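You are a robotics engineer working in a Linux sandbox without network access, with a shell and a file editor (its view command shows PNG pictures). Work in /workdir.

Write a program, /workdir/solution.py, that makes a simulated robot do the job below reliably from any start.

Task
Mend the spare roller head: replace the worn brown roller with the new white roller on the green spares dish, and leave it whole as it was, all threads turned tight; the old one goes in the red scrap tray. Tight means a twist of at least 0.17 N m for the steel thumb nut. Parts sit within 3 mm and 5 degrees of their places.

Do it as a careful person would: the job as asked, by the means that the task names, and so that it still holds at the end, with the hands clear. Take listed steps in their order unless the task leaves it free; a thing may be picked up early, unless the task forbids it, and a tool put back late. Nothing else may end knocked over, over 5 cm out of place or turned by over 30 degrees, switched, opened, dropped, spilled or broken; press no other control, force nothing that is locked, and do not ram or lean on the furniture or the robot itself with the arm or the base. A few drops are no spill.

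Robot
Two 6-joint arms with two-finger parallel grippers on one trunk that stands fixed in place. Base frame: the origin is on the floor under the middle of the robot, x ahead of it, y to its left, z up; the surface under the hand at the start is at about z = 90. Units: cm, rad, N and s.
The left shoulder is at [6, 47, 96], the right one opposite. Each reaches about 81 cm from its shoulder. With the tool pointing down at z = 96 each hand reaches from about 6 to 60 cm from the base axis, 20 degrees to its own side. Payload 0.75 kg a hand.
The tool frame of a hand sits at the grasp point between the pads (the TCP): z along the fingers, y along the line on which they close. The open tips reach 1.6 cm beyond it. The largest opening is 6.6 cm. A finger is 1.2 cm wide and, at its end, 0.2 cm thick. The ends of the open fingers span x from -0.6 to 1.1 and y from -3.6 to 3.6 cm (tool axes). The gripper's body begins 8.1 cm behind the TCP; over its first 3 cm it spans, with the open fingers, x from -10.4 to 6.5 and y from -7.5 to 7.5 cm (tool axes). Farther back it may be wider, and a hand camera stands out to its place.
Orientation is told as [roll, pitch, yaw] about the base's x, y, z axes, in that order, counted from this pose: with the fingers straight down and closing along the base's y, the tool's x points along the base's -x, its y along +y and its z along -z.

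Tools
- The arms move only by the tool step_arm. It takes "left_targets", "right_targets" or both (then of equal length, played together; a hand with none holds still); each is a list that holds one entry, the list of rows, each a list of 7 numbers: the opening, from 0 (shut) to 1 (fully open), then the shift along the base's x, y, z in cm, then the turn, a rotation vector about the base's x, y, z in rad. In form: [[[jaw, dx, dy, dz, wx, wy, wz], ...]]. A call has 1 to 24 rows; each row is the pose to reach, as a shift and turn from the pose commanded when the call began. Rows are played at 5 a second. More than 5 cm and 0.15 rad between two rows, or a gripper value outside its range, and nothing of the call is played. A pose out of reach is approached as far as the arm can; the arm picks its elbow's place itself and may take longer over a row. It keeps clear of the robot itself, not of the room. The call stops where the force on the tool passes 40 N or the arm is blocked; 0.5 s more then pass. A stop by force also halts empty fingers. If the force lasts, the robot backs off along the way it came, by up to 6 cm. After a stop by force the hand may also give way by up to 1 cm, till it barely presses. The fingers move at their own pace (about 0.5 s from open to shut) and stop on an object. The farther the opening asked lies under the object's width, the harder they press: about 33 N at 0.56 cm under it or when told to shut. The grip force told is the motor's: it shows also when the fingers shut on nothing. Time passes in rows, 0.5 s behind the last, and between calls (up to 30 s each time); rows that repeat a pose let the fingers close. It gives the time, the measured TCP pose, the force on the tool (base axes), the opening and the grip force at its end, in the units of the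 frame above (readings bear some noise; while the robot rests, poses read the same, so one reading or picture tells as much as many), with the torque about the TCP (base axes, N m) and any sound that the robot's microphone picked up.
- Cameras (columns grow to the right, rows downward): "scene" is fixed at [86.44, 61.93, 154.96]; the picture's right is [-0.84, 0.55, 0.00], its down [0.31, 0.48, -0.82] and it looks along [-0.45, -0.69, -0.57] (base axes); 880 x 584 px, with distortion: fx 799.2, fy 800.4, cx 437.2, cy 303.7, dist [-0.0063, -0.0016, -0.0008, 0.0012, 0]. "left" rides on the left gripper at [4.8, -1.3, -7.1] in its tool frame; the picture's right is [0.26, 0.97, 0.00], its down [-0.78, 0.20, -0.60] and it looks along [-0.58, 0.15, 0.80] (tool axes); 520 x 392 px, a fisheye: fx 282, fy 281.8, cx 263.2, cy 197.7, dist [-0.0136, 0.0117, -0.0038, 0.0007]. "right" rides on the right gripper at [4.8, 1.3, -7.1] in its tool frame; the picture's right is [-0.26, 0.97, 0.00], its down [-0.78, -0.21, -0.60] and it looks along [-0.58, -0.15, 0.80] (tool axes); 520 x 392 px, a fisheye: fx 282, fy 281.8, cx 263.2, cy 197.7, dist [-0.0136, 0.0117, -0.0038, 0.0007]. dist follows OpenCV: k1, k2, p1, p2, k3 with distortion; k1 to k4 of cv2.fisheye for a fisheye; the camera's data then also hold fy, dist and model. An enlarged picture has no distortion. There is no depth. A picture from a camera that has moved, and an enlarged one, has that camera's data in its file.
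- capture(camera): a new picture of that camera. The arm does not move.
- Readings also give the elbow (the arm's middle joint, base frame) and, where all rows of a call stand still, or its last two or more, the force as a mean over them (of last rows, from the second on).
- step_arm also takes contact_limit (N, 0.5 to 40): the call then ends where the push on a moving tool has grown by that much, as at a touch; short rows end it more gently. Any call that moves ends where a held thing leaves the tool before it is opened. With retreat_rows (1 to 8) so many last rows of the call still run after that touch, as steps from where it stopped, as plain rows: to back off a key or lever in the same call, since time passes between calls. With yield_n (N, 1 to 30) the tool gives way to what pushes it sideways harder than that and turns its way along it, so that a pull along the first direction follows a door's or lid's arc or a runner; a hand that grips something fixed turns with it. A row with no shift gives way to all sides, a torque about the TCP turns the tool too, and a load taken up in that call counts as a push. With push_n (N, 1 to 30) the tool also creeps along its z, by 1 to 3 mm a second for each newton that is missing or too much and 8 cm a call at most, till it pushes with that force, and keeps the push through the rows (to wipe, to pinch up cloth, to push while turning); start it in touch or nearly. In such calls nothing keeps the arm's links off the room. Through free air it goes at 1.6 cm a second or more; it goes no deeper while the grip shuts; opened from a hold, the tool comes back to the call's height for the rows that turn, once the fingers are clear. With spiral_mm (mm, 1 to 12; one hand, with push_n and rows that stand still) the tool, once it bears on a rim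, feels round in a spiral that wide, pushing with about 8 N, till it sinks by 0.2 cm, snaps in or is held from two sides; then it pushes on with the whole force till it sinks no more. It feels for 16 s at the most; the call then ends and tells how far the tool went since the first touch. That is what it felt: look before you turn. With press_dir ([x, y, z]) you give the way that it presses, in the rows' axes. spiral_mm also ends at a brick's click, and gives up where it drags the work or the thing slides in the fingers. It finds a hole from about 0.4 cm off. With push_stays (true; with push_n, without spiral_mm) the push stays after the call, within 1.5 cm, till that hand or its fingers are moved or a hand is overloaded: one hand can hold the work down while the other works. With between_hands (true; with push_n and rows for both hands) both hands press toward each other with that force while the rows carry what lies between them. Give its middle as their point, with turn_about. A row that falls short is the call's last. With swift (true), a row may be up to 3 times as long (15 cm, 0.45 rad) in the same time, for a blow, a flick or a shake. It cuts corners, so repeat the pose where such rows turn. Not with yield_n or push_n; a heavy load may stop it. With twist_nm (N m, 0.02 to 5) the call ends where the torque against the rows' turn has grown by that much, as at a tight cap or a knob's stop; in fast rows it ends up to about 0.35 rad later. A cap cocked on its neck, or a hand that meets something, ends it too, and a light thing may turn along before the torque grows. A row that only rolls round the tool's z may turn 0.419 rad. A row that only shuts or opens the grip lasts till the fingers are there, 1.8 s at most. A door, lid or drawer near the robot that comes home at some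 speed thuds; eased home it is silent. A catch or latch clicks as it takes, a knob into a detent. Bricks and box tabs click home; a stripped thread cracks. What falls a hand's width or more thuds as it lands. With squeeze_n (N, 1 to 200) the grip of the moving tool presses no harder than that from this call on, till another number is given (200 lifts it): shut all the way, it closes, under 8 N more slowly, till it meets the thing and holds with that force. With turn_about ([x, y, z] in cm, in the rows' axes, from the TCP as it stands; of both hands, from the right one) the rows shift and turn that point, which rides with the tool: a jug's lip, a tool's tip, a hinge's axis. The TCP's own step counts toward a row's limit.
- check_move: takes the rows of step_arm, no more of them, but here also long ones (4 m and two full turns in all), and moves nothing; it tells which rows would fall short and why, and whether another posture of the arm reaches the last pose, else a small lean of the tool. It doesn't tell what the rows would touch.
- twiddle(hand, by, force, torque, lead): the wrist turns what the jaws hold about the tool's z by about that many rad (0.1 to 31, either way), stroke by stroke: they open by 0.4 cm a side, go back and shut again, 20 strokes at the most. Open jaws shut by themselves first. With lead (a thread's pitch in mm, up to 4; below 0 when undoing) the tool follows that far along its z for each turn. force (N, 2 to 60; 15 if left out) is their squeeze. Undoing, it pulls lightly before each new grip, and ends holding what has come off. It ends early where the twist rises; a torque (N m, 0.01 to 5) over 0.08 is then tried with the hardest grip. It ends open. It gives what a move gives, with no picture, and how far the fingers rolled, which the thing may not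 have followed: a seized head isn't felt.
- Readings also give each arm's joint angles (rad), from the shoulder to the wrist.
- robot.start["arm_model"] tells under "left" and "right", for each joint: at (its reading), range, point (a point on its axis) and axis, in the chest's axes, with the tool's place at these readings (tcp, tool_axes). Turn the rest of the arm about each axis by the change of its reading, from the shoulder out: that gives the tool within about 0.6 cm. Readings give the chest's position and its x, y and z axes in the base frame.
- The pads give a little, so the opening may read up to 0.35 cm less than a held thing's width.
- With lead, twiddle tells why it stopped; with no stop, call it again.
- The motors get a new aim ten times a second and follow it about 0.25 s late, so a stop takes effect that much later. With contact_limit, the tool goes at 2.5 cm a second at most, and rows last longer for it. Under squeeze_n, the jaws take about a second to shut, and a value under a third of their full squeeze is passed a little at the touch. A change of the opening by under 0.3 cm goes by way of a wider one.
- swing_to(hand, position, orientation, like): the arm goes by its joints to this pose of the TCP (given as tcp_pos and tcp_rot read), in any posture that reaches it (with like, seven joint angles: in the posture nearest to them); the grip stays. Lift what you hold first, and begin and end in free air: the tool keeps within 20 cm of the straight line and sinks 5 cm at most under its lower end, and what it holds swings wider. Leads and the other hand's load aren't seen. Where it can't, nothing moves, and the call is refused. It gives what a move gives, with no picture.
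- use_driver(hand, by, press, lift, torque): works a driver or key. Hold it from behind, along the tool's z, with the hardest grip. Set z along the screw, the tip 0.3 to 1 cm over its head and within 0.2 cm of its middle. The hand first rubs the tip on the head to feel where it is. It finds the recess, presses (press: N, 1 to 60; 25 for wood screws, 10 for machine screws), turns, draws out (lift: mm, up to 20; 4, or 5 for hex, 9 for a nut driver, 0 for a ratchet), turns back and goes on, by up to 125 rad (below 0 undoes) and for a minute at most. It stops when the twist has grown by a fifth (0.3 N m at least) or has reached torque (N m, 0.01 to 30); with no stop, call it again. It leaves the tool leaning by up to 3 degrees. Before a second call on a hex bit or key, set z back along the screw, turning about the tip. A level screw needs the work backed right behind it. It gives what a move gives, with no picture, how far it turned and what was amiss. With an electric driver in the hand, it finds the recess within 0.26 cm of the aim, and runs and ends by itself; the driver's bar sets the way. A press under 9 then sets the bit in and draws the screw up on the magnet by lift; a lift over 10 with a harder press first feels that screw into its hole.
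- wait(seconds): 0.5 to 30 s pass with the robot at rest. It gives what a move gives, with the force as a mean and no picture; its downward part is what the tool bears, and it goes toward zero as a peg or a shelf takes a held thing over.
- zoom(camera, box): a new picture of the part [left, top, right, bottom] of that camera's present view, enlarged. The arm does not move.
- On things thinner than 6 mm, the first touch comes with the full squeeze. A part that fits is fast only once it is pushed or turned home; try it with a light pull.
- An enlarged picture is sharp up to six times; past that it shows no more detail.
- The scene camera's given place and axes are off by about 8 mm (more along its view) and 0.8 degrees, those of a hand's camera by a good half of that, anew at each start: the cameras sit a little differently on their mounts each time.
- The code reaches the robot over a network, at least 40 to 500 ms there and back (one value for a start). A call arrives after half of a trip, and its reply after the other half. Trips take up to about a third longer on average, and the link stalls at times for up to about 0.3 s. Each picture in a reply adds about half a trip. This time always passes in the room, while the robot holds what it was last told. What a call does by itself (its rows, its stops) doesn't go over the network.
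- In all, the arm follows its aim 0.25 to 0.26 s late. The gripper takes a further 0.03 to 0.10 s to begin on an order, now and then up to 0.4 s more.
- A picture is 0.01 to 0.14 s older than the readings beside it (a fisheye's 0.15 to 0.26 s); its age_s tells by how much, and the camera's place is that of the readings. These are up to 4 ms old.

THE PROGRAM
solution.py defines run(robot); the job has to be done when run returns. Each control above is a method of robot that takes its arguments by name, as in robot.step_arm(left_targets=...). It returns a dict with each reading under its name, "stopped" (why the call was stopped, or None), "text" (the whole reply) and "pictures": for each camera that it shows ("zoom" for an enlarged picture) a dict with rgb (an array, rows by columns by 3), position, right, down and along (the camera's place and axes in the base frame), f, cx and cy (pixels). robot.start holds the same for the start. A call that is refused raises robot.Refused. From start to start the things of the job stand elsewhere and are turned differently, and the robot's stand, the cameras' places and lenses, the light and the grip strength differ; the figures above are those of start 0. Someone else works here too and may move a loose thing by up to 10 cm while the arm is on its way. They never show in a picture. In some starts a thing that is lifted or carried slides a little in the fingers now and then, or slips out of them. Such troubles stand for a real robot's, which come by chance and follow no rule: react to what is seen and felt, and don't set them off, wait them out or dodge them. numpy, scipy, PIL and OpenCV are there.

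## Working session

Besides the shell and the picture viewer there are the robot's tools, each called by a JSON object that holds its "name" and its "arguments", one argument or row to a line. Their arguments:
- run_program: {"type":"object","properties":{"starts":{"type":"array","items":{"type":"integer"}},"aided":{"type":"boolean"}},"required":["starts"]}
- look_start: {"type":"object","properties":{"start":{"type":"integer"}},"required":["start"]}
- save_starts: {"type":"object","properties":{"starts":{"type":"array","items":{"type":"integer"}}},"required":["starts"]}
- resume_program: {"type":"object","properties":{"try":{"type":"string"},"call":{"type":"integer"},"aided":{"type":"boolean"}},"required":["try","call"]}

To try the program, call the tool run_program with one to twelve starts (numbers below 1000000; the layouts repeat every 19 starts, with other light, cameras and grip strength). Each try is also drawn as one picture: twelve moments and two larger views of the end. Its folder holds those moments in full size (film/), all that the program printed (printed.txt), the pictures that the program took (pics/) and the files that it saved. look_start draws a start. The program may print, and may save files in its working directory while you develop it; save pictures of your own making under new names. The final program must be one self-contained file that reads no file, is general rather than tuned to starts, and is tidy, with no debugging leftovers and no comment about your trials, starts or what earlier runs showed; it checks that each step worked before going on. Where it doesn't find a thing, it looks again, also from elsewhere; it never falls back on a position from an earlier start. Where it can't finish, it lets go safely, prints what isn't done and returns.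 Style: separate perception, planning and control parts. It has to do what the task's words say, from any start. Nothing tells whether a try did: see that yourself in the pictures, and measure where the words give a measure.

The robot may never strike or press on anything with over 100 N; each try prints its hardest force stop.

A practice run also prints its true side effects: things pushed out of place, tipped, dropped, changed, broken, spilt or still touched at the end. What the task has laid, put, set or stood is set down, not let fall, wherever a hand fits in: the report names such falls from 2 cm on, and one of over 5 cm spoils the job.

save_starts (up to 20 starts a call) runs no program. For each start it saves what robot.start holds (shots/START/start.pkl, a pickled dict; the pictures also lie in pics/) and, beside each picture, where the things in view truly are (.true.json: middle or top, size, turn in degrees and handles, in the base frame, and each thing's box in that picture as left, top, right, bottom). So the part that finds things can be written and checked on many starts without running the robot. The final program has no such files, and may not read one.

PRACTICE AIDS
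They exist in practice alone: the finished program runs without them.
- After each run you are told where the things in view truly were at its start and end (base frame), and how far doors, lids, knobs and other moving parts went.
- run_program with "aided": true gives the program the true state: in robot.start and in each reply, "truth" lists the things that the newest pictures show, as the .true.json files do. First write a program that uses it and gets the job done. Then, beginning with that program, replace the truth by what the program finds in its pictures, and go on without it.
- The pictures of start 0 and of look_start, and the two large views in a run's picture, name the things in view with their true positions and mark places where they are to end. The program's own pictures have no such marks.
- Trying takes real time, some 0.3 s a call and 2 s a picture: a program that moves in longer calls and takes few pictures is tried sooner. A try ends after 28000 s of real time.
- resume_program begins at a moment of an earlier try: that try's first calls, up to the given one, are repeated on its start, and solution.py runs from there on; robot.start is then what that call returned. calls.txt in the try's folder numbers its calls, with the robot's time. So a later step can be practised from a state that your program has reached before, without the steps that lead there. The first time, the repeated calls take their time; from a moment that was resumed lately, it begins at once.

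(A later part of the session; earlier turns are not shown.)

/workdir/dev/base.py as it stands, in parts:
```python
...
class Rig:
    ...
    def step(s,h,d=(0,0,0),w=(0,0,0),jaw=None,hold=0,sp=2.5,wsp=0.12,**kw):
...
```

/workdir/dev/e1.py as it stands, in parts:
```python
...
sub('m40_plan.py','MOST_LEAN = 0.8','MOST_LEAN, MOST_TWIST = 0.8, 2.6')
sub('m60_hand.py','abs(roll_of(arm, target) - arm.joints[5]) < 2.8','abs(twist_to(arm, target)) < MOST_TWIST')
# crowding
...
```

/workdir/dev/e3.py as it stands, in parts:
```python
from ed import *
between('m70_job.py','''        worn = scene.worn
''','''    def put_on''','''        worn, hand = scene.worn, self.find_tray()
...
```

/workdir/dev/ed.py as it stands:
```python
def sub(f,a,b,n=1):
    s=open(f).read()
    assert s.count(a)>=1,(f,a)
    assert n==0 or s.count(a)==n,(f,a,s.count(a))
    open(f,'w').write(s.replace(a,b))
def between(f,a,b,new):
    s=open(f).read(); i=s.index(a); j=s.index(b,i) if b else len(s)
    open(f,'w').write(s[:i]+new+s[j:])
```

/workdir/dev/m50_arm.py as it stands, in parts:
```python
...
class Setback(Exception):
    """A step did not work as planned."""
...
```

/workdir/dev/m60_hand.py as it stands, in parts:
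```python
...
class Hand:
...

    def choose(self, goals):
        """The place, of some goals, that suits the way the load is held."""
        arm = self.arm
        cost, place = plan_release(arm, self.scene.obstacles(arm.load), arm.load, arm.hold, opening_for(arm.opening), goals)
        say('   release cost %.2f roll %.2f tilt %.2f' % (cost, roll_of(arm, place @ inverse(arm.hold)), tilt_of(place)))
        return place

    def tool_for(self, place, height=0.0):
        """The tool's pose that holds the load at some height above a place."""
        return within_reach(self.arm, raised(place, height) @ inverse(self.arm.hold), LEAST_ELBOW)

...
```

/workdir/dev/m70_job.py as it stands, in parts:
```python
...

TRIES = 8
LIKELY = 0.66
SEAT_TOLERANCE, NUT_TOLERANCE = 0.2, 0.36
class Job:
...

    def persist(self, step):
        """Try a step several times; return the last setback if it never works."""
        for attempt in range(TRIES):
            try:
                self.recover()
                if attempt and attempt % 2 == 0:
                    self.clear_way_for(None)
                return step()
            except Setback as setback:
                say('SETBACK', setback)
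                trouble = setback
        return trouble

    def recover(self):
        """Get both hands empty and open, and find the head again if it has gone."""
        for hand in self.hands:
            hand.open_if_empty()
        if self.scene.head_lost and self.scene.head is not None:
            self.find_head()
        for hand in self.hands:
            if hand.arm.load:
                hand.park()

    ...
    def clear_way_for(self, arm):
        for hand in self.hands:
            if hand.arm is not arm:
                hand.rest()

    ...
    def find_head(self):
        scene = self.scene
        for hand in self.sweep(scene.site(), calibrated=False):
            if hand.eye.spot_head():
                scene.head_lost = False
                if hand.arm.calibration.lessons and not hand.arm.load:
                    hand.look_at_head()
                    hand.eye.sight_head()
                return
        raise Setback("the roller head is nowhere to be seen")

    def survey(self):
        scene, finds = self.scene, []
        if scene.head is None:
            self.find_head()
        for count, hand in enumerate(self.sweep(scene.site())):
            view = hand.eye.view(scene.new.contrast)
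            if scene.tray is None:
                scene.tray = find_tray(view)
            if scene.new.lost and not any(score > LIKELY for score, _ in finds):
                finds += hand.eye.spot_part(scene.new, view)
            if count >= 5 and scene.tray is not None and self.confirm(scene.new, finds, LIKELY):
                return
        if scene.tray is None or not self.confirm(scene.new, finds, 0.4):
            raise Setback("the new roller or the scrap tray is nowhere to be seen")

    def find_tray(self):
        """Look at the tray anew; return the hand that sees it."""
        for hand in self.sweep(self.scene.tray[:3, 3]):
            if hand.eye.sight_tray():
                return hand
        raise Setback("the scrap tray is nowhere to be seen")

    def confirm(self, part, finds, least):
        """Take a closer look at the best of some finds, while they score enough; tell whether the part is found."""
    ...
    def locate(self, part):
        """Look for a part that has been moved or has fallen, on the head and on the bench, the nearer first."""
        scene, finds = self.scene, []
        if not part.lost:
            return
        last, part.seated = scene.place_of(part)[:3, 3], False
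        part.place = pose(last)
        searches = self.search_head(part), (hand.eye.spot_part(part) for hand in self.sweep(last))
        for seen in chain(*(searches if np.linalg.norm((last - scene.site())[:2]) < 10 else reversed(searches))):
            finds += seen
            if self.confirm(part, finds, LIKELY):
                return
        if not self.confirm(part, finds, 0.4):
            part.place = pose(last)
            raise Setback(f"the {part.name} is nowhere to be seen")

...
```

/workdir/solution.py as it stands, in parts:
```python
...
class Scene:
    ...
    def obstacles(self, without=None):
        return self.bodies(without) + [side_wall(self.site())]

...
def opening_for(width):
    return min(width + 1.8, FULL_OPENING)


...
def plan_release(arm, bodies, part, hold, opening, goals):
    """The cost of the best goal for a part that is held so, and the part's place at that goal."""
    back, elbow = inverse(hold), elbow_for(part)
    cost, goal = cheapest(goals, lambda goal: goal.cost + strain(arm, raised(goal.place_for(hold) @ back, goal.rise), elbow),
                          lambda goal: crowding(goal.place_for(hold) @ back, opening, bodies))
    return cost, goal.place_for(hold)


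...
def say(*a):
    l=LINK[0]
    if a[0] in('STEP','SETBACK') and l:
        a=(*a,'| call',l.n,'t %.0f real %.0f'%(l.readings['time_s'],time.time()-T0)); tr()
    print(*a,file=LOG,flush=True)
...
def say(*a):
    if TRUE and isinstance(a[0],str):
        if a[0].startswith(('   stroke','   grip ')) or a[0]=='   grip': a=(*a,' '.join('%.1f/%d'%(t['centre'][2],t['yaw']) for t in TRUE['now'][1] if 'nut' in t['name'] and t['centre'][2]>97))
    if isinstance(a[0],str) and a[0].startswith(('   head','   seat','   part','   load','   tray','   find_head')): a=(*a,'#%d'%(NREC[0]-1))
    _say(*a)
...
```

View /workdir/v/a.png

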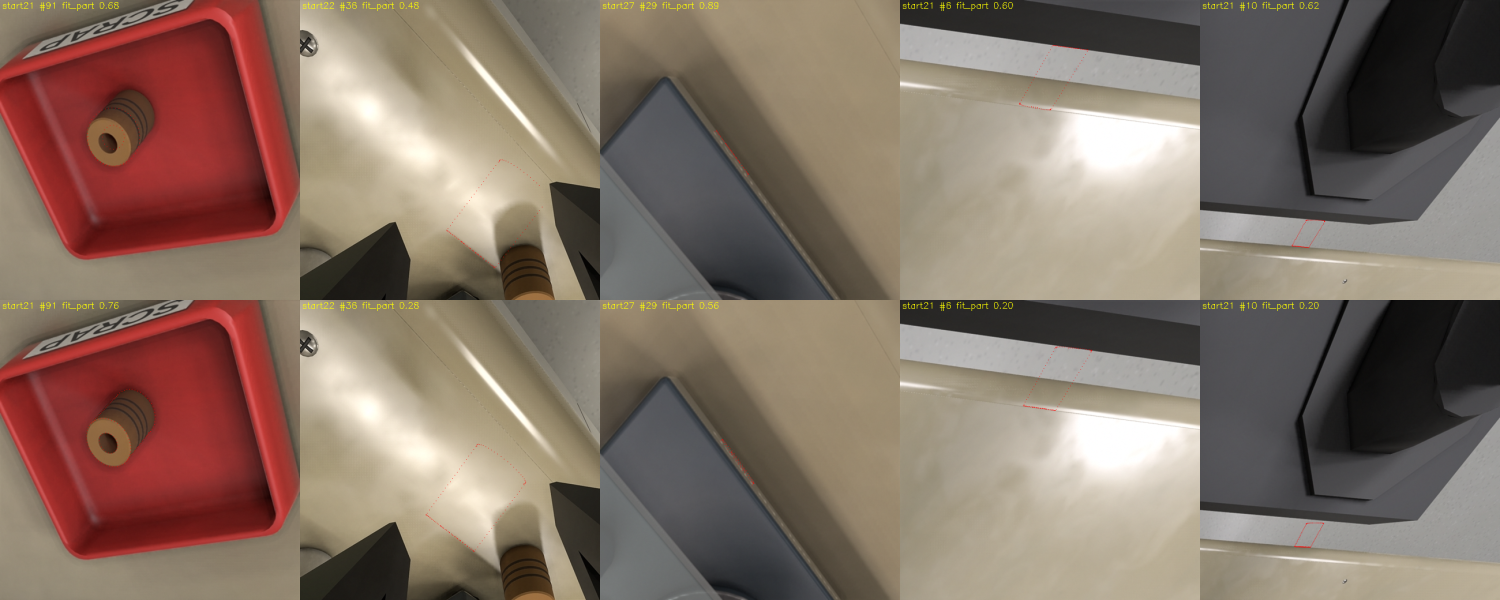

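```bash
cd /workdir/dev; cat m40_plan.py
```

```text
# ======================================================================================
# Planning: from where to look, which hand takes a part and how, and where it is put
# ======================================================================================

SAFE_Z, CARRY_HEIGHT = BENCH_Z + 13.2, 2.0
EASY_ELBOW, NUT_ELBOW, LEAST_ELBOW = 0.62, 0.42, 0.35
MOST_LEAN, MOST_TWIST = 0.8, 2.6


def bearing(arm, point):
    """The direction from an arm's shoulder to a point."""
    x, y = (point - arm.kinematics.shoulder)[:2]
    return np.arctan2(y, x)


def outward(arm, point):
    return turn(UP * bearing(arm, point))[:, 0]


def roll_of(arm, tool):
    """How far the wrist is rolled at a pose of the tool."""
    return wrap(np.arctan2(-tool[0, 1], tool[1, 1]) - bearing(arm, tool[:3, 3]))


def twist_to(arm, tool):
    """How far the hand must turn about the vertical to get to a pose, the way round that the wrist allows."""
    return sum(sign * (roll_of(arm, end) + bearing(arm, end[:3, 3])) for sign, end in ((1, tool), (-1, arm.tool)))


def lean_for(arm, points, elbow=EASY_ELBOW, beyond=0.0, sideways=0.0):
    """How far the fingers must point outward, to be `beyond` short of some points with the elbow so bent."""
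    length, reach = arm.kinematics.hand_length + beyond, arm.kinematics.span * np.cos(elbow / 2)
    offset = points - arm.shoulder
    distance = np.linalg.norm(offset, axis=-1)
    share = (distance ** 2 + length ** 2 - reach ** 2) / (2 * length * np.cos(sideways) * distance)
    return np.maximum(np.arcsin(offset[..., 2] / distance) + np.arcsin(share.clip(-1, 1)), 0)


def leaning(arm, tool, lean):
    """A pose of the tool tipped about its origin, the fingers away from the shoulder."""
    return shifted(tool, np.r_[0, 0, 0, lean * np.cross(outward(arm, tool[:3, 3]), UP)])


def outward_lean(arm, tool):
    return np.arctan2(tool[:3, 2] @ outward(arm, tool[:3, 3]), -tool[2, 2])


def wrist_offset(arm, tool):
    return tool[:3, 3] - arm.kinematics.hand_length * tool[:3, 2] - arm.shoulder


def lean_lacking(arm, tool, elbow):
    if np.linalg.norm(wrist_offset(arm, tool)) < arm.kinematics.span * np.cos(elbow / 2):
        return 0.0
    sideways = np.arcsin(tool[:3, 2] @ np.cross(outward(arm, tool[:3, 3]), UP))
    return max(lean_for(arm, tool[:3, 3], elbow, sideways=sideways) - outward_lean(arm, tool), 0.0)


def within_reach(arm, tool, elbow=NUT_ELBOW):
    return leaning(arm, tool, lean_lacking(arm, tool, elbow))


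def overhead(arm, tool):
    """The pose above a pose at which the hand and its load clear all things."""
    return within_reach(arm, raised(tool, max(SAFE_Z - tool[2, 3], 0)), 0.5)


def drawn_back(tool, height):
    """A pose of the tool drawn up, square to the line on which the fingers close."""
    return pose(height * unit(UP - tool[2, 1] * tool[:3, 1])) @ tool


def off_wall(tool, site):
    """A pose of the tool, moved towards the robot until the hand is clear of the side wall."""
    while room(apply(tool, hand_outline(FULL_OPENING)), [side_wall(site)]).min() < 3:
        tool = pose((-1, 0, 0)) @ tool
    return tool


def high_route(arm, target):
    """Poses that lead a hand up, across above all things, and down to a target."""
    route = [overhead(arm, arm.tool)] if arm.tool[2, 3] < SAFE_Z - 0.5 else []
    if abs(twist_to(arm, target)) > MOST_TWIST:
        route.append(overhead(arm, hand_pose(arm, (arm.tool + target)[:3, 3] / 2)))
    return route + ([overhead(arm, target)] if target[2, 3] < SAFE_Z - 0.3 else []) + [target]


def relief(scene):
    """For each cell, the height above which a hand and its load pass safely."""
    heights = BENCH_Z + np.where(share_near(scene.bare, 2.0) > 0.97, CARRY_HEIGHT, 4.3)
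    for part in scene.lying_about():
        near = distance_to(part.middle(part.place)) < part.radius + 2.5
        heights[near] = np.maximum(heights[near], part.outline(part.place)[:, 2].max() + 1.8)
    heights[room(CELLS + UP, [(head_shape()[:1], scene.head)]) < 2.0] = BENCH_Z + 10.4
    return heights


def low_route(arm, scene, target):
    """Poses that lead a hand with its load straight to a target, no higher than the things on the way ask for."""
    outline, floor = np.concatenate([hand_outline(arm.opening), arm.load.outline(arm.hold)]), relief(scene)
    steps = [arm.tool, *course(arm.tool, raised(target, (arm.tool - target)[2, 3]), 1.0)]
    rises = np.array([(floor[cell_of(points)] - points[:, 2]).max() for points in (apply(s, outline) for s in steps)])
    index = np.arange(len(steps))
    rises = (rises - 2.0 * np.maximum(abs(index - index[:, None]) - 1, 0)).max(1)
    corners = cv2.approxPolyDP(np.c_[index, rises].astype(np.float32), 0.3, False)[:, 0]
    say('   low route', corners.round(1).tolist())
    return [within_reach(arm, raised(steps[int(k)], rise), 0.5) for k, rise in corners] + [target]


def hand_pose(arm, point, lean=0.0, tool_point=(0, 0, 0), yaw=None):
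    """The fingers down with `tool_point` at `point`; without a yaw, the wrist is not rolled."""
    yaw = bearing(arm, point) if yaw is None else yaw
    return leaning(arm, pose(point, turn(UP * yaw) @ TOOL_DOWN), lean) @ inverse(pose(tool_point))


def viewpoint(arm, point, distance, ahead=0.0, yaw=None):
    """A pose of the tool from which its camera sees a point, `distance` along the fingers and `ahead` of them."""
    lean = lean_for(arm, point - ahead * outward(arm, point), beyond=distance)
    return overhead(arm, hand_pose(arm, point, min(lean, MOST_LEAN), (-ahead, 0, distance), yaw))


def lookout_points(head, middle):
    """Points of the bench to look at: first one, then a grid along the head's line, the nearest first."""
    grid = [np.array([head[0] + (6 if k % 2 else -5), head[1] + 11 * k, BENCH_Z]) for k in range(-6, 6)]
    grid = sorted((point for point in grid if -46 < point[1] < 58), key=lambda point: np.linalg.norm(point - middle))
    return [np.array([*middle[:2], BENCH_Z])] + grid


def can_look_at(arm, point):
    return lean_for(arm, point, beyond=22) < MOST_LEAN and np.linalg.norm((point - arm.shoulder)[:2]) > 24


def lookout(arm, point):
    return viewpoint(arm, point, 22, yaw=0.3 * bearing(arm, point))


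def rest_pose(arm):
    return pose((26, 0.7 * arm.kinematics.shoulder[1], BENCH_Z + 25), TOOL_DOWN)


def backdrops(arm, view):
    """Poses at which the camera sees the fingers against bare bench."""
    score = share_near(view.bare, 7) - lean_for(arm, CELLS)
    return [viewpoint(arm, point, 13, ahead=7) for point in peaks(score, 0.2, 7, 4)]


def cheapest(options, quick_cost, slow_cost):
    """The least sum of two costs, and its option; the slow cost is worked out only while it can matter."""
    best = np.inf, None
    for cost, option in sorted(((quick_cost(option), option) for option in options), key=lambda item: item[0]):
        if cost >= best[0]:
            break
        best = min(best, (cost + slow_cost(option), option), key=lambda item: item[0])
    return best


def strain(arm, tool, elbow):
    """A cost for a pose of the tool: a stretched arm, a leaning hand, a wrist rolled far, bent far or straight."""
    lean, roll, out = np.arccos(-tool[2, 2].clip(-1, 1)), abs(roll_of(arm, tool)), outward_lean(arm, tool)
    wrist = wrist_offset(arm, tool)
    distance = np.linalg.norm(wrist)
    forearm_lean = np.arccos(-wrist[2] / distance) - np.arccos(min(distance / arm.kinematics.span, 1))
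    excess = np.array([-out - 0.25, out - forearm_lean + 0.3, roll - 2.5, lean - 0.9]).clip(0).sum()
    return 30 * (lean_lacking(arm, tool, elbow) + excess) + lean + 0.15 * roll


def crowding(tool, opening, bodies):
    """A cost for a pose of the tool at which the hand comes close to the bench or to some bodies."""
    outline = hand_outline(opening)
    points, behind = apply(tool, outline), -outline[:, 2]
    wanted, needed = np.minimum(0.9 + 0.25 * behind, 1.6), (0.15 + 0.2 * behind).clip(0, 1.2)
    space = np.minimum(room(points, bodies), points[:, 2] - BENCH_Z + 0.3)
    return 2 * max((wanted - space).max(), 0) + 20 * max((needed - space).max(), 0)


class Goal:
    """A place that a part is to reach, a cost for it, and how far above it the hand must still be steady."""

    def __init__(self, place, cost=0.0, rise=1.0, spins=False):
        self.place, self.cost, self.rise, self.spins = place, cost, rise, spins

    def place_for(self, hold):
        """The place; if the part may spin about its axis there, then so that the fingers close along its y."""
        return self.place @ upright(0, 0, 0, np.arctan2(*hold[1, :2])) if self.spins else self.place


def elbow_for(part):
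    return NUT_ELBOW if isinstance(part, Nut) else EASY_ELBOW


def opening_for(width):
    return min(width + 1.8, FULL_OPENING)


def seat_goals(scene, part):
    """The part on its seat: turned as it was, or else as its symmetry allows."""
    step = part.turn_period or np.pi / 12
    return [Goal(scene.head @ part.seat @ upright(0, 0, 0, yaw), 2.0 * bool(part.turn_period and yaw),
                 part.entry_z + 0.3 - part.seat_z) for yaw in np.arange(0, 2 * np.pi - 0.01, step)]


def rest_goals(arm, part, point, tilts=(0,)):
    """The part put down at a point, as upright as may be; if it lies, then with its top towards the arm."""
    goals = []
    for tilt in {*tilts, *np.negative(tilts)}:
        for stance in turned(part.stance(tilt), 2 * np.pi, np.pi / 12):
            away = np.sin(abs(tilt)) + stance[:3, 2] @ outward(arm, point)
            goals.append(Goal(pose(point) @ stance, 3 * abs(tilt) + away, spins=True))
    return goals


def plan_release(arm, bodies, part, hold, opening, goals):
    """The cost of the best goal for a part that is held so, and the part's place at that goal."""
    back, elbow = inverse(hold), elbow_for(part)
    cost, goal = cheapest(goals, lambda goal: goal.cost + strain(arm, raised(goal.place_for(hold) @ back, goal.rise), elbow),
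                          lambda goal: crowding(goal.place_for(hold) @ back, opening, bodies))
    return cost, goal.place_for(hold)


def grip_of(part, place):
    return part.top_grip if tilt_of(place) < 0.7 else part.side_grip


def grasp_poses(part, place):
    """Poses of the tool, the fingers more or less down, that close across a part's axis."""
    axis, tilt = place[:3, 2], tilt_of(place)
    frame, yaws = turn(UP * np.arctan2(axis[1], axis[0])) @ turn((0, tilt, 0)), np.arange(24) * np.pi / 12
    if isinstance(part, Cover):
        frame, yaws = place[:3, :3], (-np.pi / 2, np.pi / 2)
    leans = np.arange(0, MOST_LEAN, 0.04) if tilt < 0.05 else np.arange(-np.pi, np.pi, np.pi / 32)
    rotations = [frame @ turn(UP * yaw) @ turn((0, -lean, 0)) @ TOOL_DOWN for yaw in yaws for lean in leans]
    points = [apply(place, np.array([0, along, grip_of(part, place)[0]])) for along in part.grip_offsets]
    return [pose(point, rotation) @ pose(-PAD)
            for rotation in rotations if -rotation[2, 2] > np.cos(MOST_LEAN) for point in points]


def best_grasp(arm, scene, part, goals=()):
    """The cost and the tool's pose of the best way to take a part and bring it to a goal; None if there is no way."""
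    place, bodies = scene.place_of(part), scene.obstacles(part)
    opening = opening_for(grip_of(part, place)[1])
    rise = part.entry_z + 0.5 - part.seat_z if part.seated else 1.0

    def cost_here(tool):
        askew = np.arccos(np.clip(-tool[:3, 2] @ place[:3, 2], -1, 1)) if tilt_of(place) > 0.05 else 0
        off_centre = abs(apply(inverse(place) @ tool, PAD)[1])
        failures = sum(np.abs(tool - tried)[:3, :3].max() < 0.25 for tried in part.failed_grips)
        return (strain(arm, raised(tool, rise), elbow_for(part)) + 4 * askew + 3 * abs(tool[2, 1]) + 0.8 * off_centre
                + failures ** 2 / 4)

    def cost_further(tool):
        crowded = crowding(tool, opening, bodies)
        if crowded > 8 or lean_lacking(arm, tool, LEAST_ELBOW) > 0.03:
            return np.inf
        return crowded + (plan_release(arm, bodies, part, inverse(tool) @ place, opening, goals)[0] if goals else 0)

    return cheapest(grasp_poses(part, place), cost_here, cost_further)


def plan_hold(arm, scene, part, goals):
    """The pose in the tool's frame at which to hold a part."""
    tool, place = best_grasp(arm, scene, part, goals)[1], scene.place_of(part)
    say('   grasp', part.name, arm.side, tool is not None and 'roll %.2f lean %.2f crowd %.2f strain %.2f' % (roll_of(arm, tool), np.arccos(-tool[2, 2].clip(-1, 1)), crowding(tool, opening_for(grip_of(part, place)[1]), scene.obstacles(part)), strain(arm, tool, LEAST_ELBOW)))
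    if tool is None:
        part.lost = True
        part.misses.append(part.middle(place))
        raise Setback(f"the hand cannot get at the {part.name}")
    return inverse(tool) @ place


def spot_costs(scene, part):
    """For each cell, a cost for putting a part down there: it wants bare bench and room on all sides."""
    covered = 1 - share_near(scene.bare, part.radius + 1.5)
    space = room(CELLS + UP * 0.5, scene.bodies(part)) - part.radius
    cramped = np.maximum(3.5 - space, 0) ** 2 + 2 * (1 - share_near(scene.bare, part.radius + 6))
    return 20 * covered + cramped + 20 * ~scene.bench()


def best_spot(costs):
    say('   spot cost %.2f' % costs.min(), CELLS[np.unravel_index(costs.argmin(), costs.shape)])
    if costs.min() > 12:
        raise Setback("there is no free place on the bench")
    return CELLS[np.unravel_index(costs.argmin(), costs.shape)]


def parking_spot(arm, scene):
    """A free place that the arm reaches with ease; for a toppled load, one where the hand has room to lean."""
    part, distances = arm.load, distance_to(arm.shoulder)
    if tilt_of(arm.tool @ arm.hold) < 0.9:
        awkward = 6 * lean_for(arm, CELLS + UP * 3, 0.9) + 0.3 * np.maximum(32 - distances, 0)
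    else:
        behind = CELLS + 10 * (arm.shoulder - CELLS) / distances[..., None] * (1, 1, 0) + UP * 4
        awkward = 0.03 * (distances - 52) ** 2 + 0.6 * np.maximum(8 - room(behind, scene.bodies(part)), 0)
    return best_spot(spot_costs(scene, part) + 0.06 * distance_to(arm.tool[:3, 3]) + awkward)


def effort(arm, *points):
    """How hard it is for an arm to work at some points; one that has not worked yet counts a little more."""
    return max(lean_for(arm, point + UP * 2) for point in points) + 0.15 * (not arm.calibration.lessons)


def plan_carry(arms, scene, part, goal):
    """The arm that brings a part to a point; and, if it cannot well fetch it, the spot where the other leaves it."""
    start = part.middle(scene.place_of(part))
    direct = min(arms, key=lambda arm: effort(arm, start, goal))
    first, second = (min(arms, key=lambda arm: effort(arm, point)) for point in (start, goal))
    if first is not second and effort(direct, start, goal) > 0.5:
        leans = np.maximum(lean_for(first, CELLS + UP * 3), lean_for(second, CELLS + UP * 3))
        costs = spot_costs(scene, part) + 10 * leans
        if costs.min() < 10 * effort(direct, start, goal):
            return second, best_spot(costs)
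    return direct, None
```

```bash
cd /workdir/dev; cat m50_arm.py
```

```text
# ======================================================================================
# Control: one arm, with its calibration and a servo that allows for joint friction
# ======================================================================================

SHOULDER, ELBOW = 1, 2
FINE_JOINTS = [1, 3, 4, 5]
MOST_ROWS, ROLL_STEP = 24, 0.41
FULL_SQUEEZE = 200


class Setback(Exception):
    """A step did not work as planned."""


class Kinematics:
    def __init__(self, model, chest):
        self.moving = [i for i, (low, high) in enumerate(model["range"]) if high > low]
        self.home = np.array(model["at"])[self.moving]
        self.limits = np.array(model["range"])[self.moving]
        self.points = apply(chest, np.array(model["point"])[self.moving])
        self.axes = unit(np.array(model["axis"])[self.moving] @ chest[:3, :3].T)
        self.tool = chest @ pose(model["tcp"], Rotation.from_matrix(np.transpose(model["tool_axes"])).as_matrix())
        self.shoulder = self.points[SHOULDER]
        self.hand_length = np.linalg.norm(self.tool[:3, 3] - self.points[4])
        self.span = (np.linalg.norm(self.points[ELBOW] - self.shoulder)
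                     + np.linalg.norm(self.points[4] - self.points[ELBOW]))

    def forward(self, joints):
        """The tool's pose and its Jacobian."""
        moved, points, axes = np.eye(4), [], []
        for point, axis, rotation in zip(self.points, self.axes, turn(self.axes * (joints - self.home)[:, None])):
            points.append(apply(moved, point))
            axes.append(moved[:3, :3] @ axis)
            moved = moved @ pose(point - rotation @ point, rotation)
        tool = moved @ self.tool
        return tool, np.c_[np.cross(axes, tool[:3, 3] - np.array(points)), axes].T

    def solve(self, target, joints, rounds=30):
        """Joint angles near the given ones that bring the tool to a pose, or as close as they can."""
        scale = np.array([1, 1, 1, 20, 20, 20.0])
        for _ in range(rounds):
            tool, jacobian = self.forward(joints)
            error, jacobian = pose_error(target, tool) * scale, jacobian * scale[:, None]
            if np.abs(error).max() < 1e-3:
                break
            step = np.linalg.solve(jacobian.T @ jacobian + 0.1 * np.eye(6), jacobian.T @ error)
            joints = (joints + step / max(1, np.abs(step).max() / 0.3)).clip(*self.limits.T)
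        return joints


class Calibration:
    """Where the tool truly is for a reading: joint offsets, a shift of the base and of the tool."""

    SPREAD = np.r_[0.01, 0.01, 0.01, 0.04, 0.04, 0.04, 1.0, 1.0, 0.4, 0.005, 0.005, 0.02,
                   0.05, 0.05, 0.08, 0.003, 0.003, 0.003]
    NOISE = np.diag(np.r_[[0.03] * 3, [0.002] * 3] ** 2)

    def __init__(self, kinematics):
        self.kinematics = kinematics
        self.state, self.covariance, self.lessons = np.zeros(18), np.diag(self.SPREAD ** 2), 0

    def correct(self, joints, reading, state=None):
        state = self.state if state is None else state
        bent = self.kinematics.forward(joints + state[:6])[0] @ inverse(self.kinematics.forward(joints)[0])
        return nudge(state[6:12]) @ bent @ reading @ nudge(state[12:])

    def slope(self, joints, reading):
        back = inverse(self.correct(joints, reading))
        return np.array([as_vector(back @ self.correct(joints, reading, self.state + 1e-5 * axis)) * 1e5
                         for axis in np.eye(18)]).T

    def learn(self, joints, reading, seen, covariance):
        self.covariance = self.covariance + np.diag((0.03 * self.SPREAD) ** 2)
        slope = self.slope(joints, reading)
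        gain = self.covariance @ slope.T @ np.linalg.inv(slope @ self.covariance @ slope.T + covariance + self.NOISE)
        self.state = self.state + gain @ as_vector(inverse(self.correct(joints, reading)) @ seen)
        self.covariance = (np.eye(18) - gain @ slope) @ self.covariance
        self.lessons += 1


class Link:
    """The robot, and its latest readings."""

    def __init__(self, robot):
        self.robot, self.readings = robot, robot.start

    def call(self, name, **arguments):
        try:
            reply = getattr(self.robot, name)(**arguments)
        except self.robot.Refused as refusal:
            raise Setback(f"{name} was refused: {refusal}") from refusal
        if "left_tcp_pos" in reply:
            self.readings = reply
        return reply


class Friction:
    """A joint moves once its command leads it by `sag` plus or minus `play`; both are learnt on the way."""

    NOISE = np.array([0.0015, 0.002, 0.001, 0.0015, 0.002, 0.004])
    STRETCH_NOISE = np.array([0, 0.0009, 0.0018, 0, 0.0009, 0])
    DRIFT = np.array([0.002, 0.015, 0.015, 0.002, 0.004, 0.002])
    MOST_SAG = np.array([0.01, 0.04, 0.03, 0.01, 0.02, 0.01])

    def __init__(self):
        self.sag, self.play = np.zeros(6), np.array([0.0045, 0.012, 0.009, 0.0015, 0.002, 0.002])
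        self.covariance = np.array([np.diag([sag, 0.4 * play]) ** 2 for sag, play in zip(self.DRIFT + 0.003, self.play)])

    def lead(self, direction):
        return self.sag + direction * self.play

    def learn(self, lead, moved, direction, elbow):
        noise = self.NOISE + self.STRETCH_NOISE / np.sin(elbow / 2)
        self.covariance[:, 0, 0] += self.DRIFT ** 2 * (np.abs(moved[1:5]).sum() + 0.002)
        for joint in np.flatnonzero((moved * direction > 0.004) & (np.abs(direction) > 0.9)):
            slope, covariance = np.array([1, direction[joint]]), self.covariance[joint]
            gain = covariance @ slope / (slope @ covariance @ slope + noise[joint] ** 2)
            step = gain * np.clip((lead - self.lead(direction))[joint], -0.02, 0.02)
            self.sag[joint] += step[0]
            self.play[joint] = max(self.play[joint] + step[1], 0.0005)
            self.covariance[joint] = covariance - np.outer(gain, slope) @ covariance
        slack = self.play + 2 * noise
        self.sag = self.sag.clip(lead - slack, lead + slack).clip(-self.MOST_SAG, self.MOST_SAG)


class Arm:
    """`aim` is the commanded pose, `reading` the measured one and `tool` the calibrated one.

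    `mount` is the tool's pose in its camera's frame; `hold` is the pose of the `load` in the tool's frame.
    """

    def __init__(self, link, side):
        start = link.robot.start
        self.link, self.side = link, side
        chest = pose(start["chest position"], np.transpose(start["chest axes"]))
        self.kinematics = Kinematics(start["arm_model"][side], chest)
        self.calibration, self.friction = Calibration(self.kinematics), Friction()
        self.aim, self.aim_known, self.jaw = self.reading, False, FULL_OPENING
        self.lens = Picture(start["pictures"][side])
        self.mount = inverse(self.lens.place) @ self.reading
        self.load = self.hold = self.held_width = None

    def value(self, name):
        return np.array(self.link.readings[f"{self.side}_{name}"], float)

    @property
    def joints(self):
        return self.value("joint angles")[self.kinematics.moving]

    @property
    def reading(self):
        return pose(self.value("tcp_pos"), Rotation.from_euler("xyz", self.value("tcp_rot")).as_matrix() @ TOOL_DOWN)

    @property
    def opening(self):
        return float(self.value("gripper_width"))

    @property
    def tool(self):
        return self.calibration.correct(self.joints, self.reading)

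    @property
    def camera(self):
        return self.tool @ inverse(self.mount)

    @property
    def shoulder(self):
        return apply(nudge(self.calibration.state[6:12]), self.kinematics.shoulder)

    def has_lost_load(self):
        return self.load is not None and self.opening < self.held_width - 0.7

    def reading_at(self, joints):
        return self.kinematics.forward(joints)[0] @ inverse(self.kinematics.forward(self.joints)[0]) @ self.reading

    def joints_at(self, reading, near=None):
        model = reading @ inverse(self.reading) @ self.kinematics.forward(self.joints)[0]
        return self.kinematics.solve(model, self.joints if near is None else near)

    def joints_for(self, target, near=None):
        """The joint angles, as they would read, at which the tool truly has a pose."""
        joints = self.joints if near is None else near
        for _ in range(3):
            reading = self.reading_at(joints)
            joints = self.joints_at(target @ inverse(self.calibration.correct(joints, reading)) @ reading, joints)
        return joints

    def follow(self, start, target, joints):
        """The joint angles at the end of a straight way, from those at its start."""
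        for step in course(start, target, 10, 0.5):
            joints = self.joints_for(step, joints)
        error = pose_error(target, self.calibration.correct(joints, self.reading_at(joints)))
        if np.linalg.norm(error[:3]) > 2 or np.linalg.norm(error[3:]) > 0.2:
            raise Setback(f"the {self.side} arm cannot reach its aim")
        return joints

    def capture(self, contrast=1.0):
        return Picture(self.link.call("capture", camera=self.side)["pictures"][self.side], contrast)

    def zoom(self, point, radius, contrast=1.0):
        """An enlarged picture of a ball around a point, which is given in the camera's frame."""
        lens = self.lens
        half = np.clip(lens.focal[0] * radius / np.linalg.norm(point), 45, 150)
        middle = lens.project(np.asarray(point)).clip(half, np.array([lens.width, lens.height]) - half)
        box = [int(v) for v in (*(middle - half), *(middle + half))]
        return Picture(self.link.call("zoom", camera=self.side, box=box)["pictures"]["zoom"], contrast)

    def swing(self, target):
        """Go by the joints to a pose as read, which also makes the commanded pose known."""
        angles = Rotation.from_matrix(target[:3, :3] @ TOOL_DOWN).as_euler("xyz")
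        self.link.call("swing_to", hand=self.side, position=target[:3, 3].tolist(), orientation=angles.tolist(),
                       like=self.value("joint angles").tolist())
        self.aim, self.aim_known = target, True

    def send(self, aims, jaws=None, **options):
        """Play commanded poses as rows; tell why the call was stopped, if it was."""
        jaws = [self.jaw] * len(aims) if jaws is None else jaws
        rows = [[min(jaw / FULL_OPENING, 1.0), *pose_error(aim, self.aim).tolist()] for jaw, aim in zip(jaws, aims)]
        for before, row in zip(rows, rows[1:]):
            if np.linalg.norm(np.subtract(row[4:], before[4:])) > np.pi:
                row[4:] = (row[4:] - 2 * np.pi * unit(np.array(row[4:]))).tolist()
        lead = pose_error(self.aim, self.reading)
        stopped = self.link.call("step_arm", **{f"{self.side}_targets": [rows]}, **options)["stopped"]
        self.aim, self.jaw = aims[-1], jaws[-1]
        behind = pose_error(self.aim, self.reading)
        if not stopped and (np.linalg.norm(behind[:3]) > 5 or np.linalg.norm(behind[3:]) > 0.3):
            stopped = "held up short of its aim"
        if stopped:
            self.aim, self.aim_known = shifted(self.reading, lead), False
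        return stopped

    def move(self, aims, jaws=None, **options):
        """Like `send`, for rows that nothing should stop."""
        stopped = self.send(aims, jaws, **options)
        if stopped:
            raise Setback(f"the {self.side} arm was {stopped}")

    def shut(self):
        self.move([self.aim], [0.0], squeeze_n=FULL_SQUEEZE)

    def release(self, opening):
        """Take the strain off the joints, then open."""
        rest = self.aim_for(np.zeros(6))
        self.send([rest] * 3, [self.jaw, self.jaw, opening])

    def travel(self, *targets, pace=3.5, free=True):
        """Go straight from pose to pose at `pace` cm a row; `free` tells that nothing is touched on the way."""
        aims, goal = [self.aim], self.joints
        for start, target in zip((self.tool, *targets), targets):
            before, goal = goal, self.follow(start, target, goal)
            way = pose_error(self.reading_at(goal), self.reading_at(before))
            direction = np.tanh(np.linalg.lstsq(self.kinematics.forward(goal)[1], way, rcond=None)[0] / 0.008)
            end = self.reading_at(goal + self.friction.lead(direction))
            aims += [*course(aims[-1], end, pace), end]
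        for first in range(1, len(aims), MOST_ROWS):
            self.move(aims[first:first + MOST_ROWS])
        if free:
            self.learn_friction(before, direction)

    def learn_friction(self, before, direction):
        self.friction.learn(self.joints_at(self.aim) - self.joints, self.joints - before, direction, self.joints[ELBOW])

    def command_for(self, change):
        """The command that turns some joints by small angles, and leaves the others in the middle of their play."""
        return self.joints + change + self.friction.lead(np.tanh(change / 0.003))

    def aim_for(self, change):
        return self.reading_at(self.command_for(change))

    def steer(self, change, free=True):
        before, end = self.joints, self.aim_for(change)
        # The robot ignores an aim that is very close to the last one; a slight roll makes it count.
        self.move(course(self.aim, end, 0.7, 0.1)[:-1] + [end @ upright(0, 0, 0, 0.015), end])
        if free:
            self.learn_friction(before, np.tanh(change / 0.003))

    def fine_change(self, shift, point=PAD, yaw=0.0):
        """The turn of shoulder and wrist alone that shifts a point of the tool and yaws it."""
        tool, jacobian = self.kinematics.forward(self.joints)
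        jacobian[:3] += np.cross(jacobian[3:].T, tool[:3, :3] @ point).T
        change = np.zeros(6)
        change[FINE_JOINTS] = np.linalg.solve(jacobian[np.ix_([0, 1, 2, 5], FINE_JOINTS)], [*shift, yaw])
        return change

    def correction(self, target, point):
        """The turn of the joints towards a pose. Small errors are left to shoulder and wrist: the rest stay stuck."""
        error = pose_error(target @ pose(point), self.tool @ pose(point))
        if np.linalg.norm(error[:2]) > 0.4 or np.linalg.norm(error[3:5]) > 0.025:
            return self.joints_for(target) - self.joints
        return self.fine_change(0.8 * error[:3] * (1, 1, abs(error[2]) > 0.07), point, error[5])

    def settle(self, target, point=PAD, across=0.12, height=0.12, yaw=0.03, tries=5):
        """Bring a point of the tool to where a pose puts it."""
        for attempt in range(tries + 1):
            error = pose_error(target @ pose(point), self.tool @ pose(point))
            left = np.abs([np.linalg.norm(error[:2]), error[2], np.linalg.norm(error[3:5]), error[5]])
            say('      s',error[:3],np.degrees(error[3:]),'j2 %.2f'%self.joints[2],self.friction.sag[1:3]*1e3,self.friction.play[1:3]*1e3)
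            if left[:2].max() > (1.5 if attempt else 3.0):
                raise Setback(f"the {self.side} arm does not get to its aim")
            if attempt == tries or (left < (across, height, 0.035, yaw)).all():
                return
            self.steer(self.correction(target, point))

    def press(self, point, depth):
        """Command a point of the tool down by `depth`; return how far it went."""
        before = apply(self.tool, point)[2]
        self.steer(self.fine_change(-UP * depth, point), free=False)
        return before - apply(self.tool, point)[2]

    def feel_around(self, point, goal, radius):
        """Press a point of the tool towards a goal below it while the wrist draws a spiral around that goal."""
        base = self.joints + self.friction.lead(np.eye(6)[SHOULDER])
        shift = goal - apply(self.tool, point)
        share = np.sqrt(np.arange(1, 17) / 16)
        turns = radius * share * np.exp(5j * np.pi * share)
        offsets = np.r_[0, 0, turns, turns[-1] * np.array([0.6j, -0.4, -0.2j, 0])]
        shifts = [shift * (1, 1, 0.5)] + [shift + (z.real, z.imag, 0) for z in offsets]
        self.move([self.reading_at(base + self.fine_change(step, point)) for step in shifts])

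    def rolled(self, command, angle, step=ROLL_STEP):
        """Aims that roll the wrist on from commanded joint angles, anticlockwise from above, about the pads."""
        count = int(abs(angle) / step) + 1
        start, aims = apply(self.reading_at(command), PAD), []
        for k in range(1, count + 1):
            joints = command + np.eye(6)[5] * angle * k / count
            drift = apply(self.reading_at(joints), PAD) - start
            aims.append(self.reading_at(joints - self.fine_change(drift)))
        return aims
```

```bash
cd /workdir/dev; cat > /tmp/e.py <<'E'
from ed import *
sub('m50_arm.py','''    """A step did not work as planned."""
''','''    """A step did not work as planned."""


class NotFound(Setback):
    """A thing was sought everywhere in vain."""

    def __init__(self, name):
        super().__init__(f"the {name} is nowhere to be seen")
''')
f='m70_job.py'
sub(f,'TRIES = 8\n','TRIES, SEARCHES = 8, 3\n')
between(f,'    def persist','    def recover','''    def persist(self, step):
        """Try a step several times; return the last setback if it never works."""
        setbacks = []
        while len(setbacks) < TRIES and sum(isinstance(setback, NotFound) for setback in setbacks) < SEARCHES:
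            try:
                self.recover()
                if setbacks and len(setbacks) % 2 == 0:
                    self.clear_way_for(None)
                return step()
            except (Setback, np.linalg.LinAlgError) as setback:
                say('SETBACK', setback)
                setbacks.append(setback)
        return setbacks[-1]

''')
sub(f,'raise Setback("the roller head is nowhere to be seen")','raise NotFound("roller head")')
sub(f,'''        if scene.tray is None or not self.confirm(scene.new, finds, 0.4):
            raise Setback("the new roller or the scrap tray is nowhere to be seen")
''','''        if scene.tray is None:
            raise NotFound("scrap tray")
        if not self.confirm(scene.new, finds, 0.4):
            raise NotFound(scene.new.name)
''')
sub(f,'raise Setback("the scrap tray is nowhere to be seen")','raise NotFound("scrap tray")')
sub(f,'raise Setback(f"the {part.name} is nowhere to be seen")','raise NotFound(part.name)')
f='m60_hand.py'
between(f,'    def choose','    def tool_for','''    def choose(self, goals):
        """The place, of some goals, that suits the way the load is held."""
        arm = self.arm
        return plan_release(arm, self.scene.obstacles(arm.load), arm.load, arm.hold, opening_for(arm.opening), goals)[1]

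''')
E
PYTHONPATH=. python /tmp/e.py
cat > head.txt <<'E'
"""Mend the roller head: swap its worn brown roller for the new white one, and leave it whole and tight.

The thumb nuts, the cover and the rotor plate are taken off and parked on the bench, the worn roller is set down
in the scrap tray, the new one goes on its pin, and the head is put together again in reverse order.

Perception fits the edges of the parts' shapes to the pictures of the hand cameras; each sight of the head also
calibrates the arm. Planning chooses viewpoints, hands, grips, routes and parking places. Control moves the arms,
checks each step, and after a setback looks for what has slipped or been moved and goes on from there.
"""

E
cat > final.py <<'E'
import ast,glob,re,collections
src=open('head.txt').read()+''.join(open(f).read() for f in sorted(glob.glob('m[0-9]*.py')))
src=''.join(l for l in src.splitlines(True) if not l.lstrip().startswith('say('))
assert 'say(' not in src
tree=ast.parse(src); open('../solution.py','w').write(src)
words=collections.Counter(re.findall(r'\w+',src))
for n in ast.walk(tree):
    if isinstance(n,(ast.FunctionDef,ast.ClassDef)) and words[n.name]<2 and n.name!='run': print('unused',n.name)
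    if isinstance(n,ast.Attribute) and isinstance(n.ctx,ast.Store) and not any(isinstance(m,ast.Attribute) and m.attr==n.attr and isinstance(m.ctx,ast.Load) for m in ast.walk(tree)): print('attr',n.attr)
    if isinstance(n,ast.Name) and isinstance(n.ctx,ast.Store) and words[n.id]<2: print('name',n.id)
    if isinstance(n,ast.FunctionDef):
        st={m.id for m in ast.walk(n) if isinstance(m,ast.Name) and isinstance(m.ctx,ast.Store)}|{a.arg for a in n.args.args}
        ld={m.id for m in ast.walk(n) if isinstance(m,ast.Name) and isinstance(m.ctx,ast.Load)}
        if st-ld-{'_','self'}: print('local',n.name,st-ld)
import builtins
defined={m.id for m in ast.walk(tree) if isinstance(m,ast.Name) and isinstance(m.ctx,ast.Store)}|{m.name for m in ast.walk(tree) if isinstance(m,(ast.FunctionDef,ast.ClassDef,ast.ExceptHandler))}|{m.arg for m in ast.walk(tree) if isinstance(m,ast.arg)}|{(m.asname or m.name) for m in ast.walk(tree) if isinstance(m,ast.alias)}|set(dir(builtins))
print('undefined',{m.id for m in ast.walk(tree) if isinstance(m,ast.Name)}-defined)
for i,l in enumerate(src.splitlines(),1):
    if len(l)>120: print(i,len(l),l.strip()[:70])
print(len(src.splitlines()),'lines')
E
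python final.py
```

```text
local samples {'eye'}
undefined set()
105 121 """Poses of the tool in a straight line, `pace` and `swivel` apart at 
171 122 return np.maximum(np.linalg.norm(points[..., :2] - self.centre, axis=-
331 133 rail = [(x, y, z) for x, z in ((-3.4, -11), (-3.4, -8.1), (0, -8.1), (
332 122 cameras = [(x, y, z) for x, z in ((6.5, -7.6), (4.8, -6.6), (-5.5, -10
543 123 return np.minimum(found.sum(0) / int(counts.sum()), limit * np.tensord
845 124 if len(kept) < most and sum(np.linalg.norm(np.cross(part.middle(other)
857 124 fits = [fit for fit in fits if fit.support > 0.4 and part.may_be(colou
900 121 fit = best_fit(fit_resting(picture, shape, guess, up, others) for gues
1023 121 moved = scene.head_touched or (arm.calibration.lessons > 2 and np.lina
1337 125 cost, goal = cheapest(goals, lambda goal: goal.cost + strain(arm, rais
1547 121 self.covariance = np.array([np.diag([sag, 0.4 * play]) ** 2 for sag, p
2231 123 return self.hand_of(min(self.hands, key=lambda hand: best_grasp(hand.a
2236 121 """Bring the hands to look at the bench, first around a point and then
2401 lines
```

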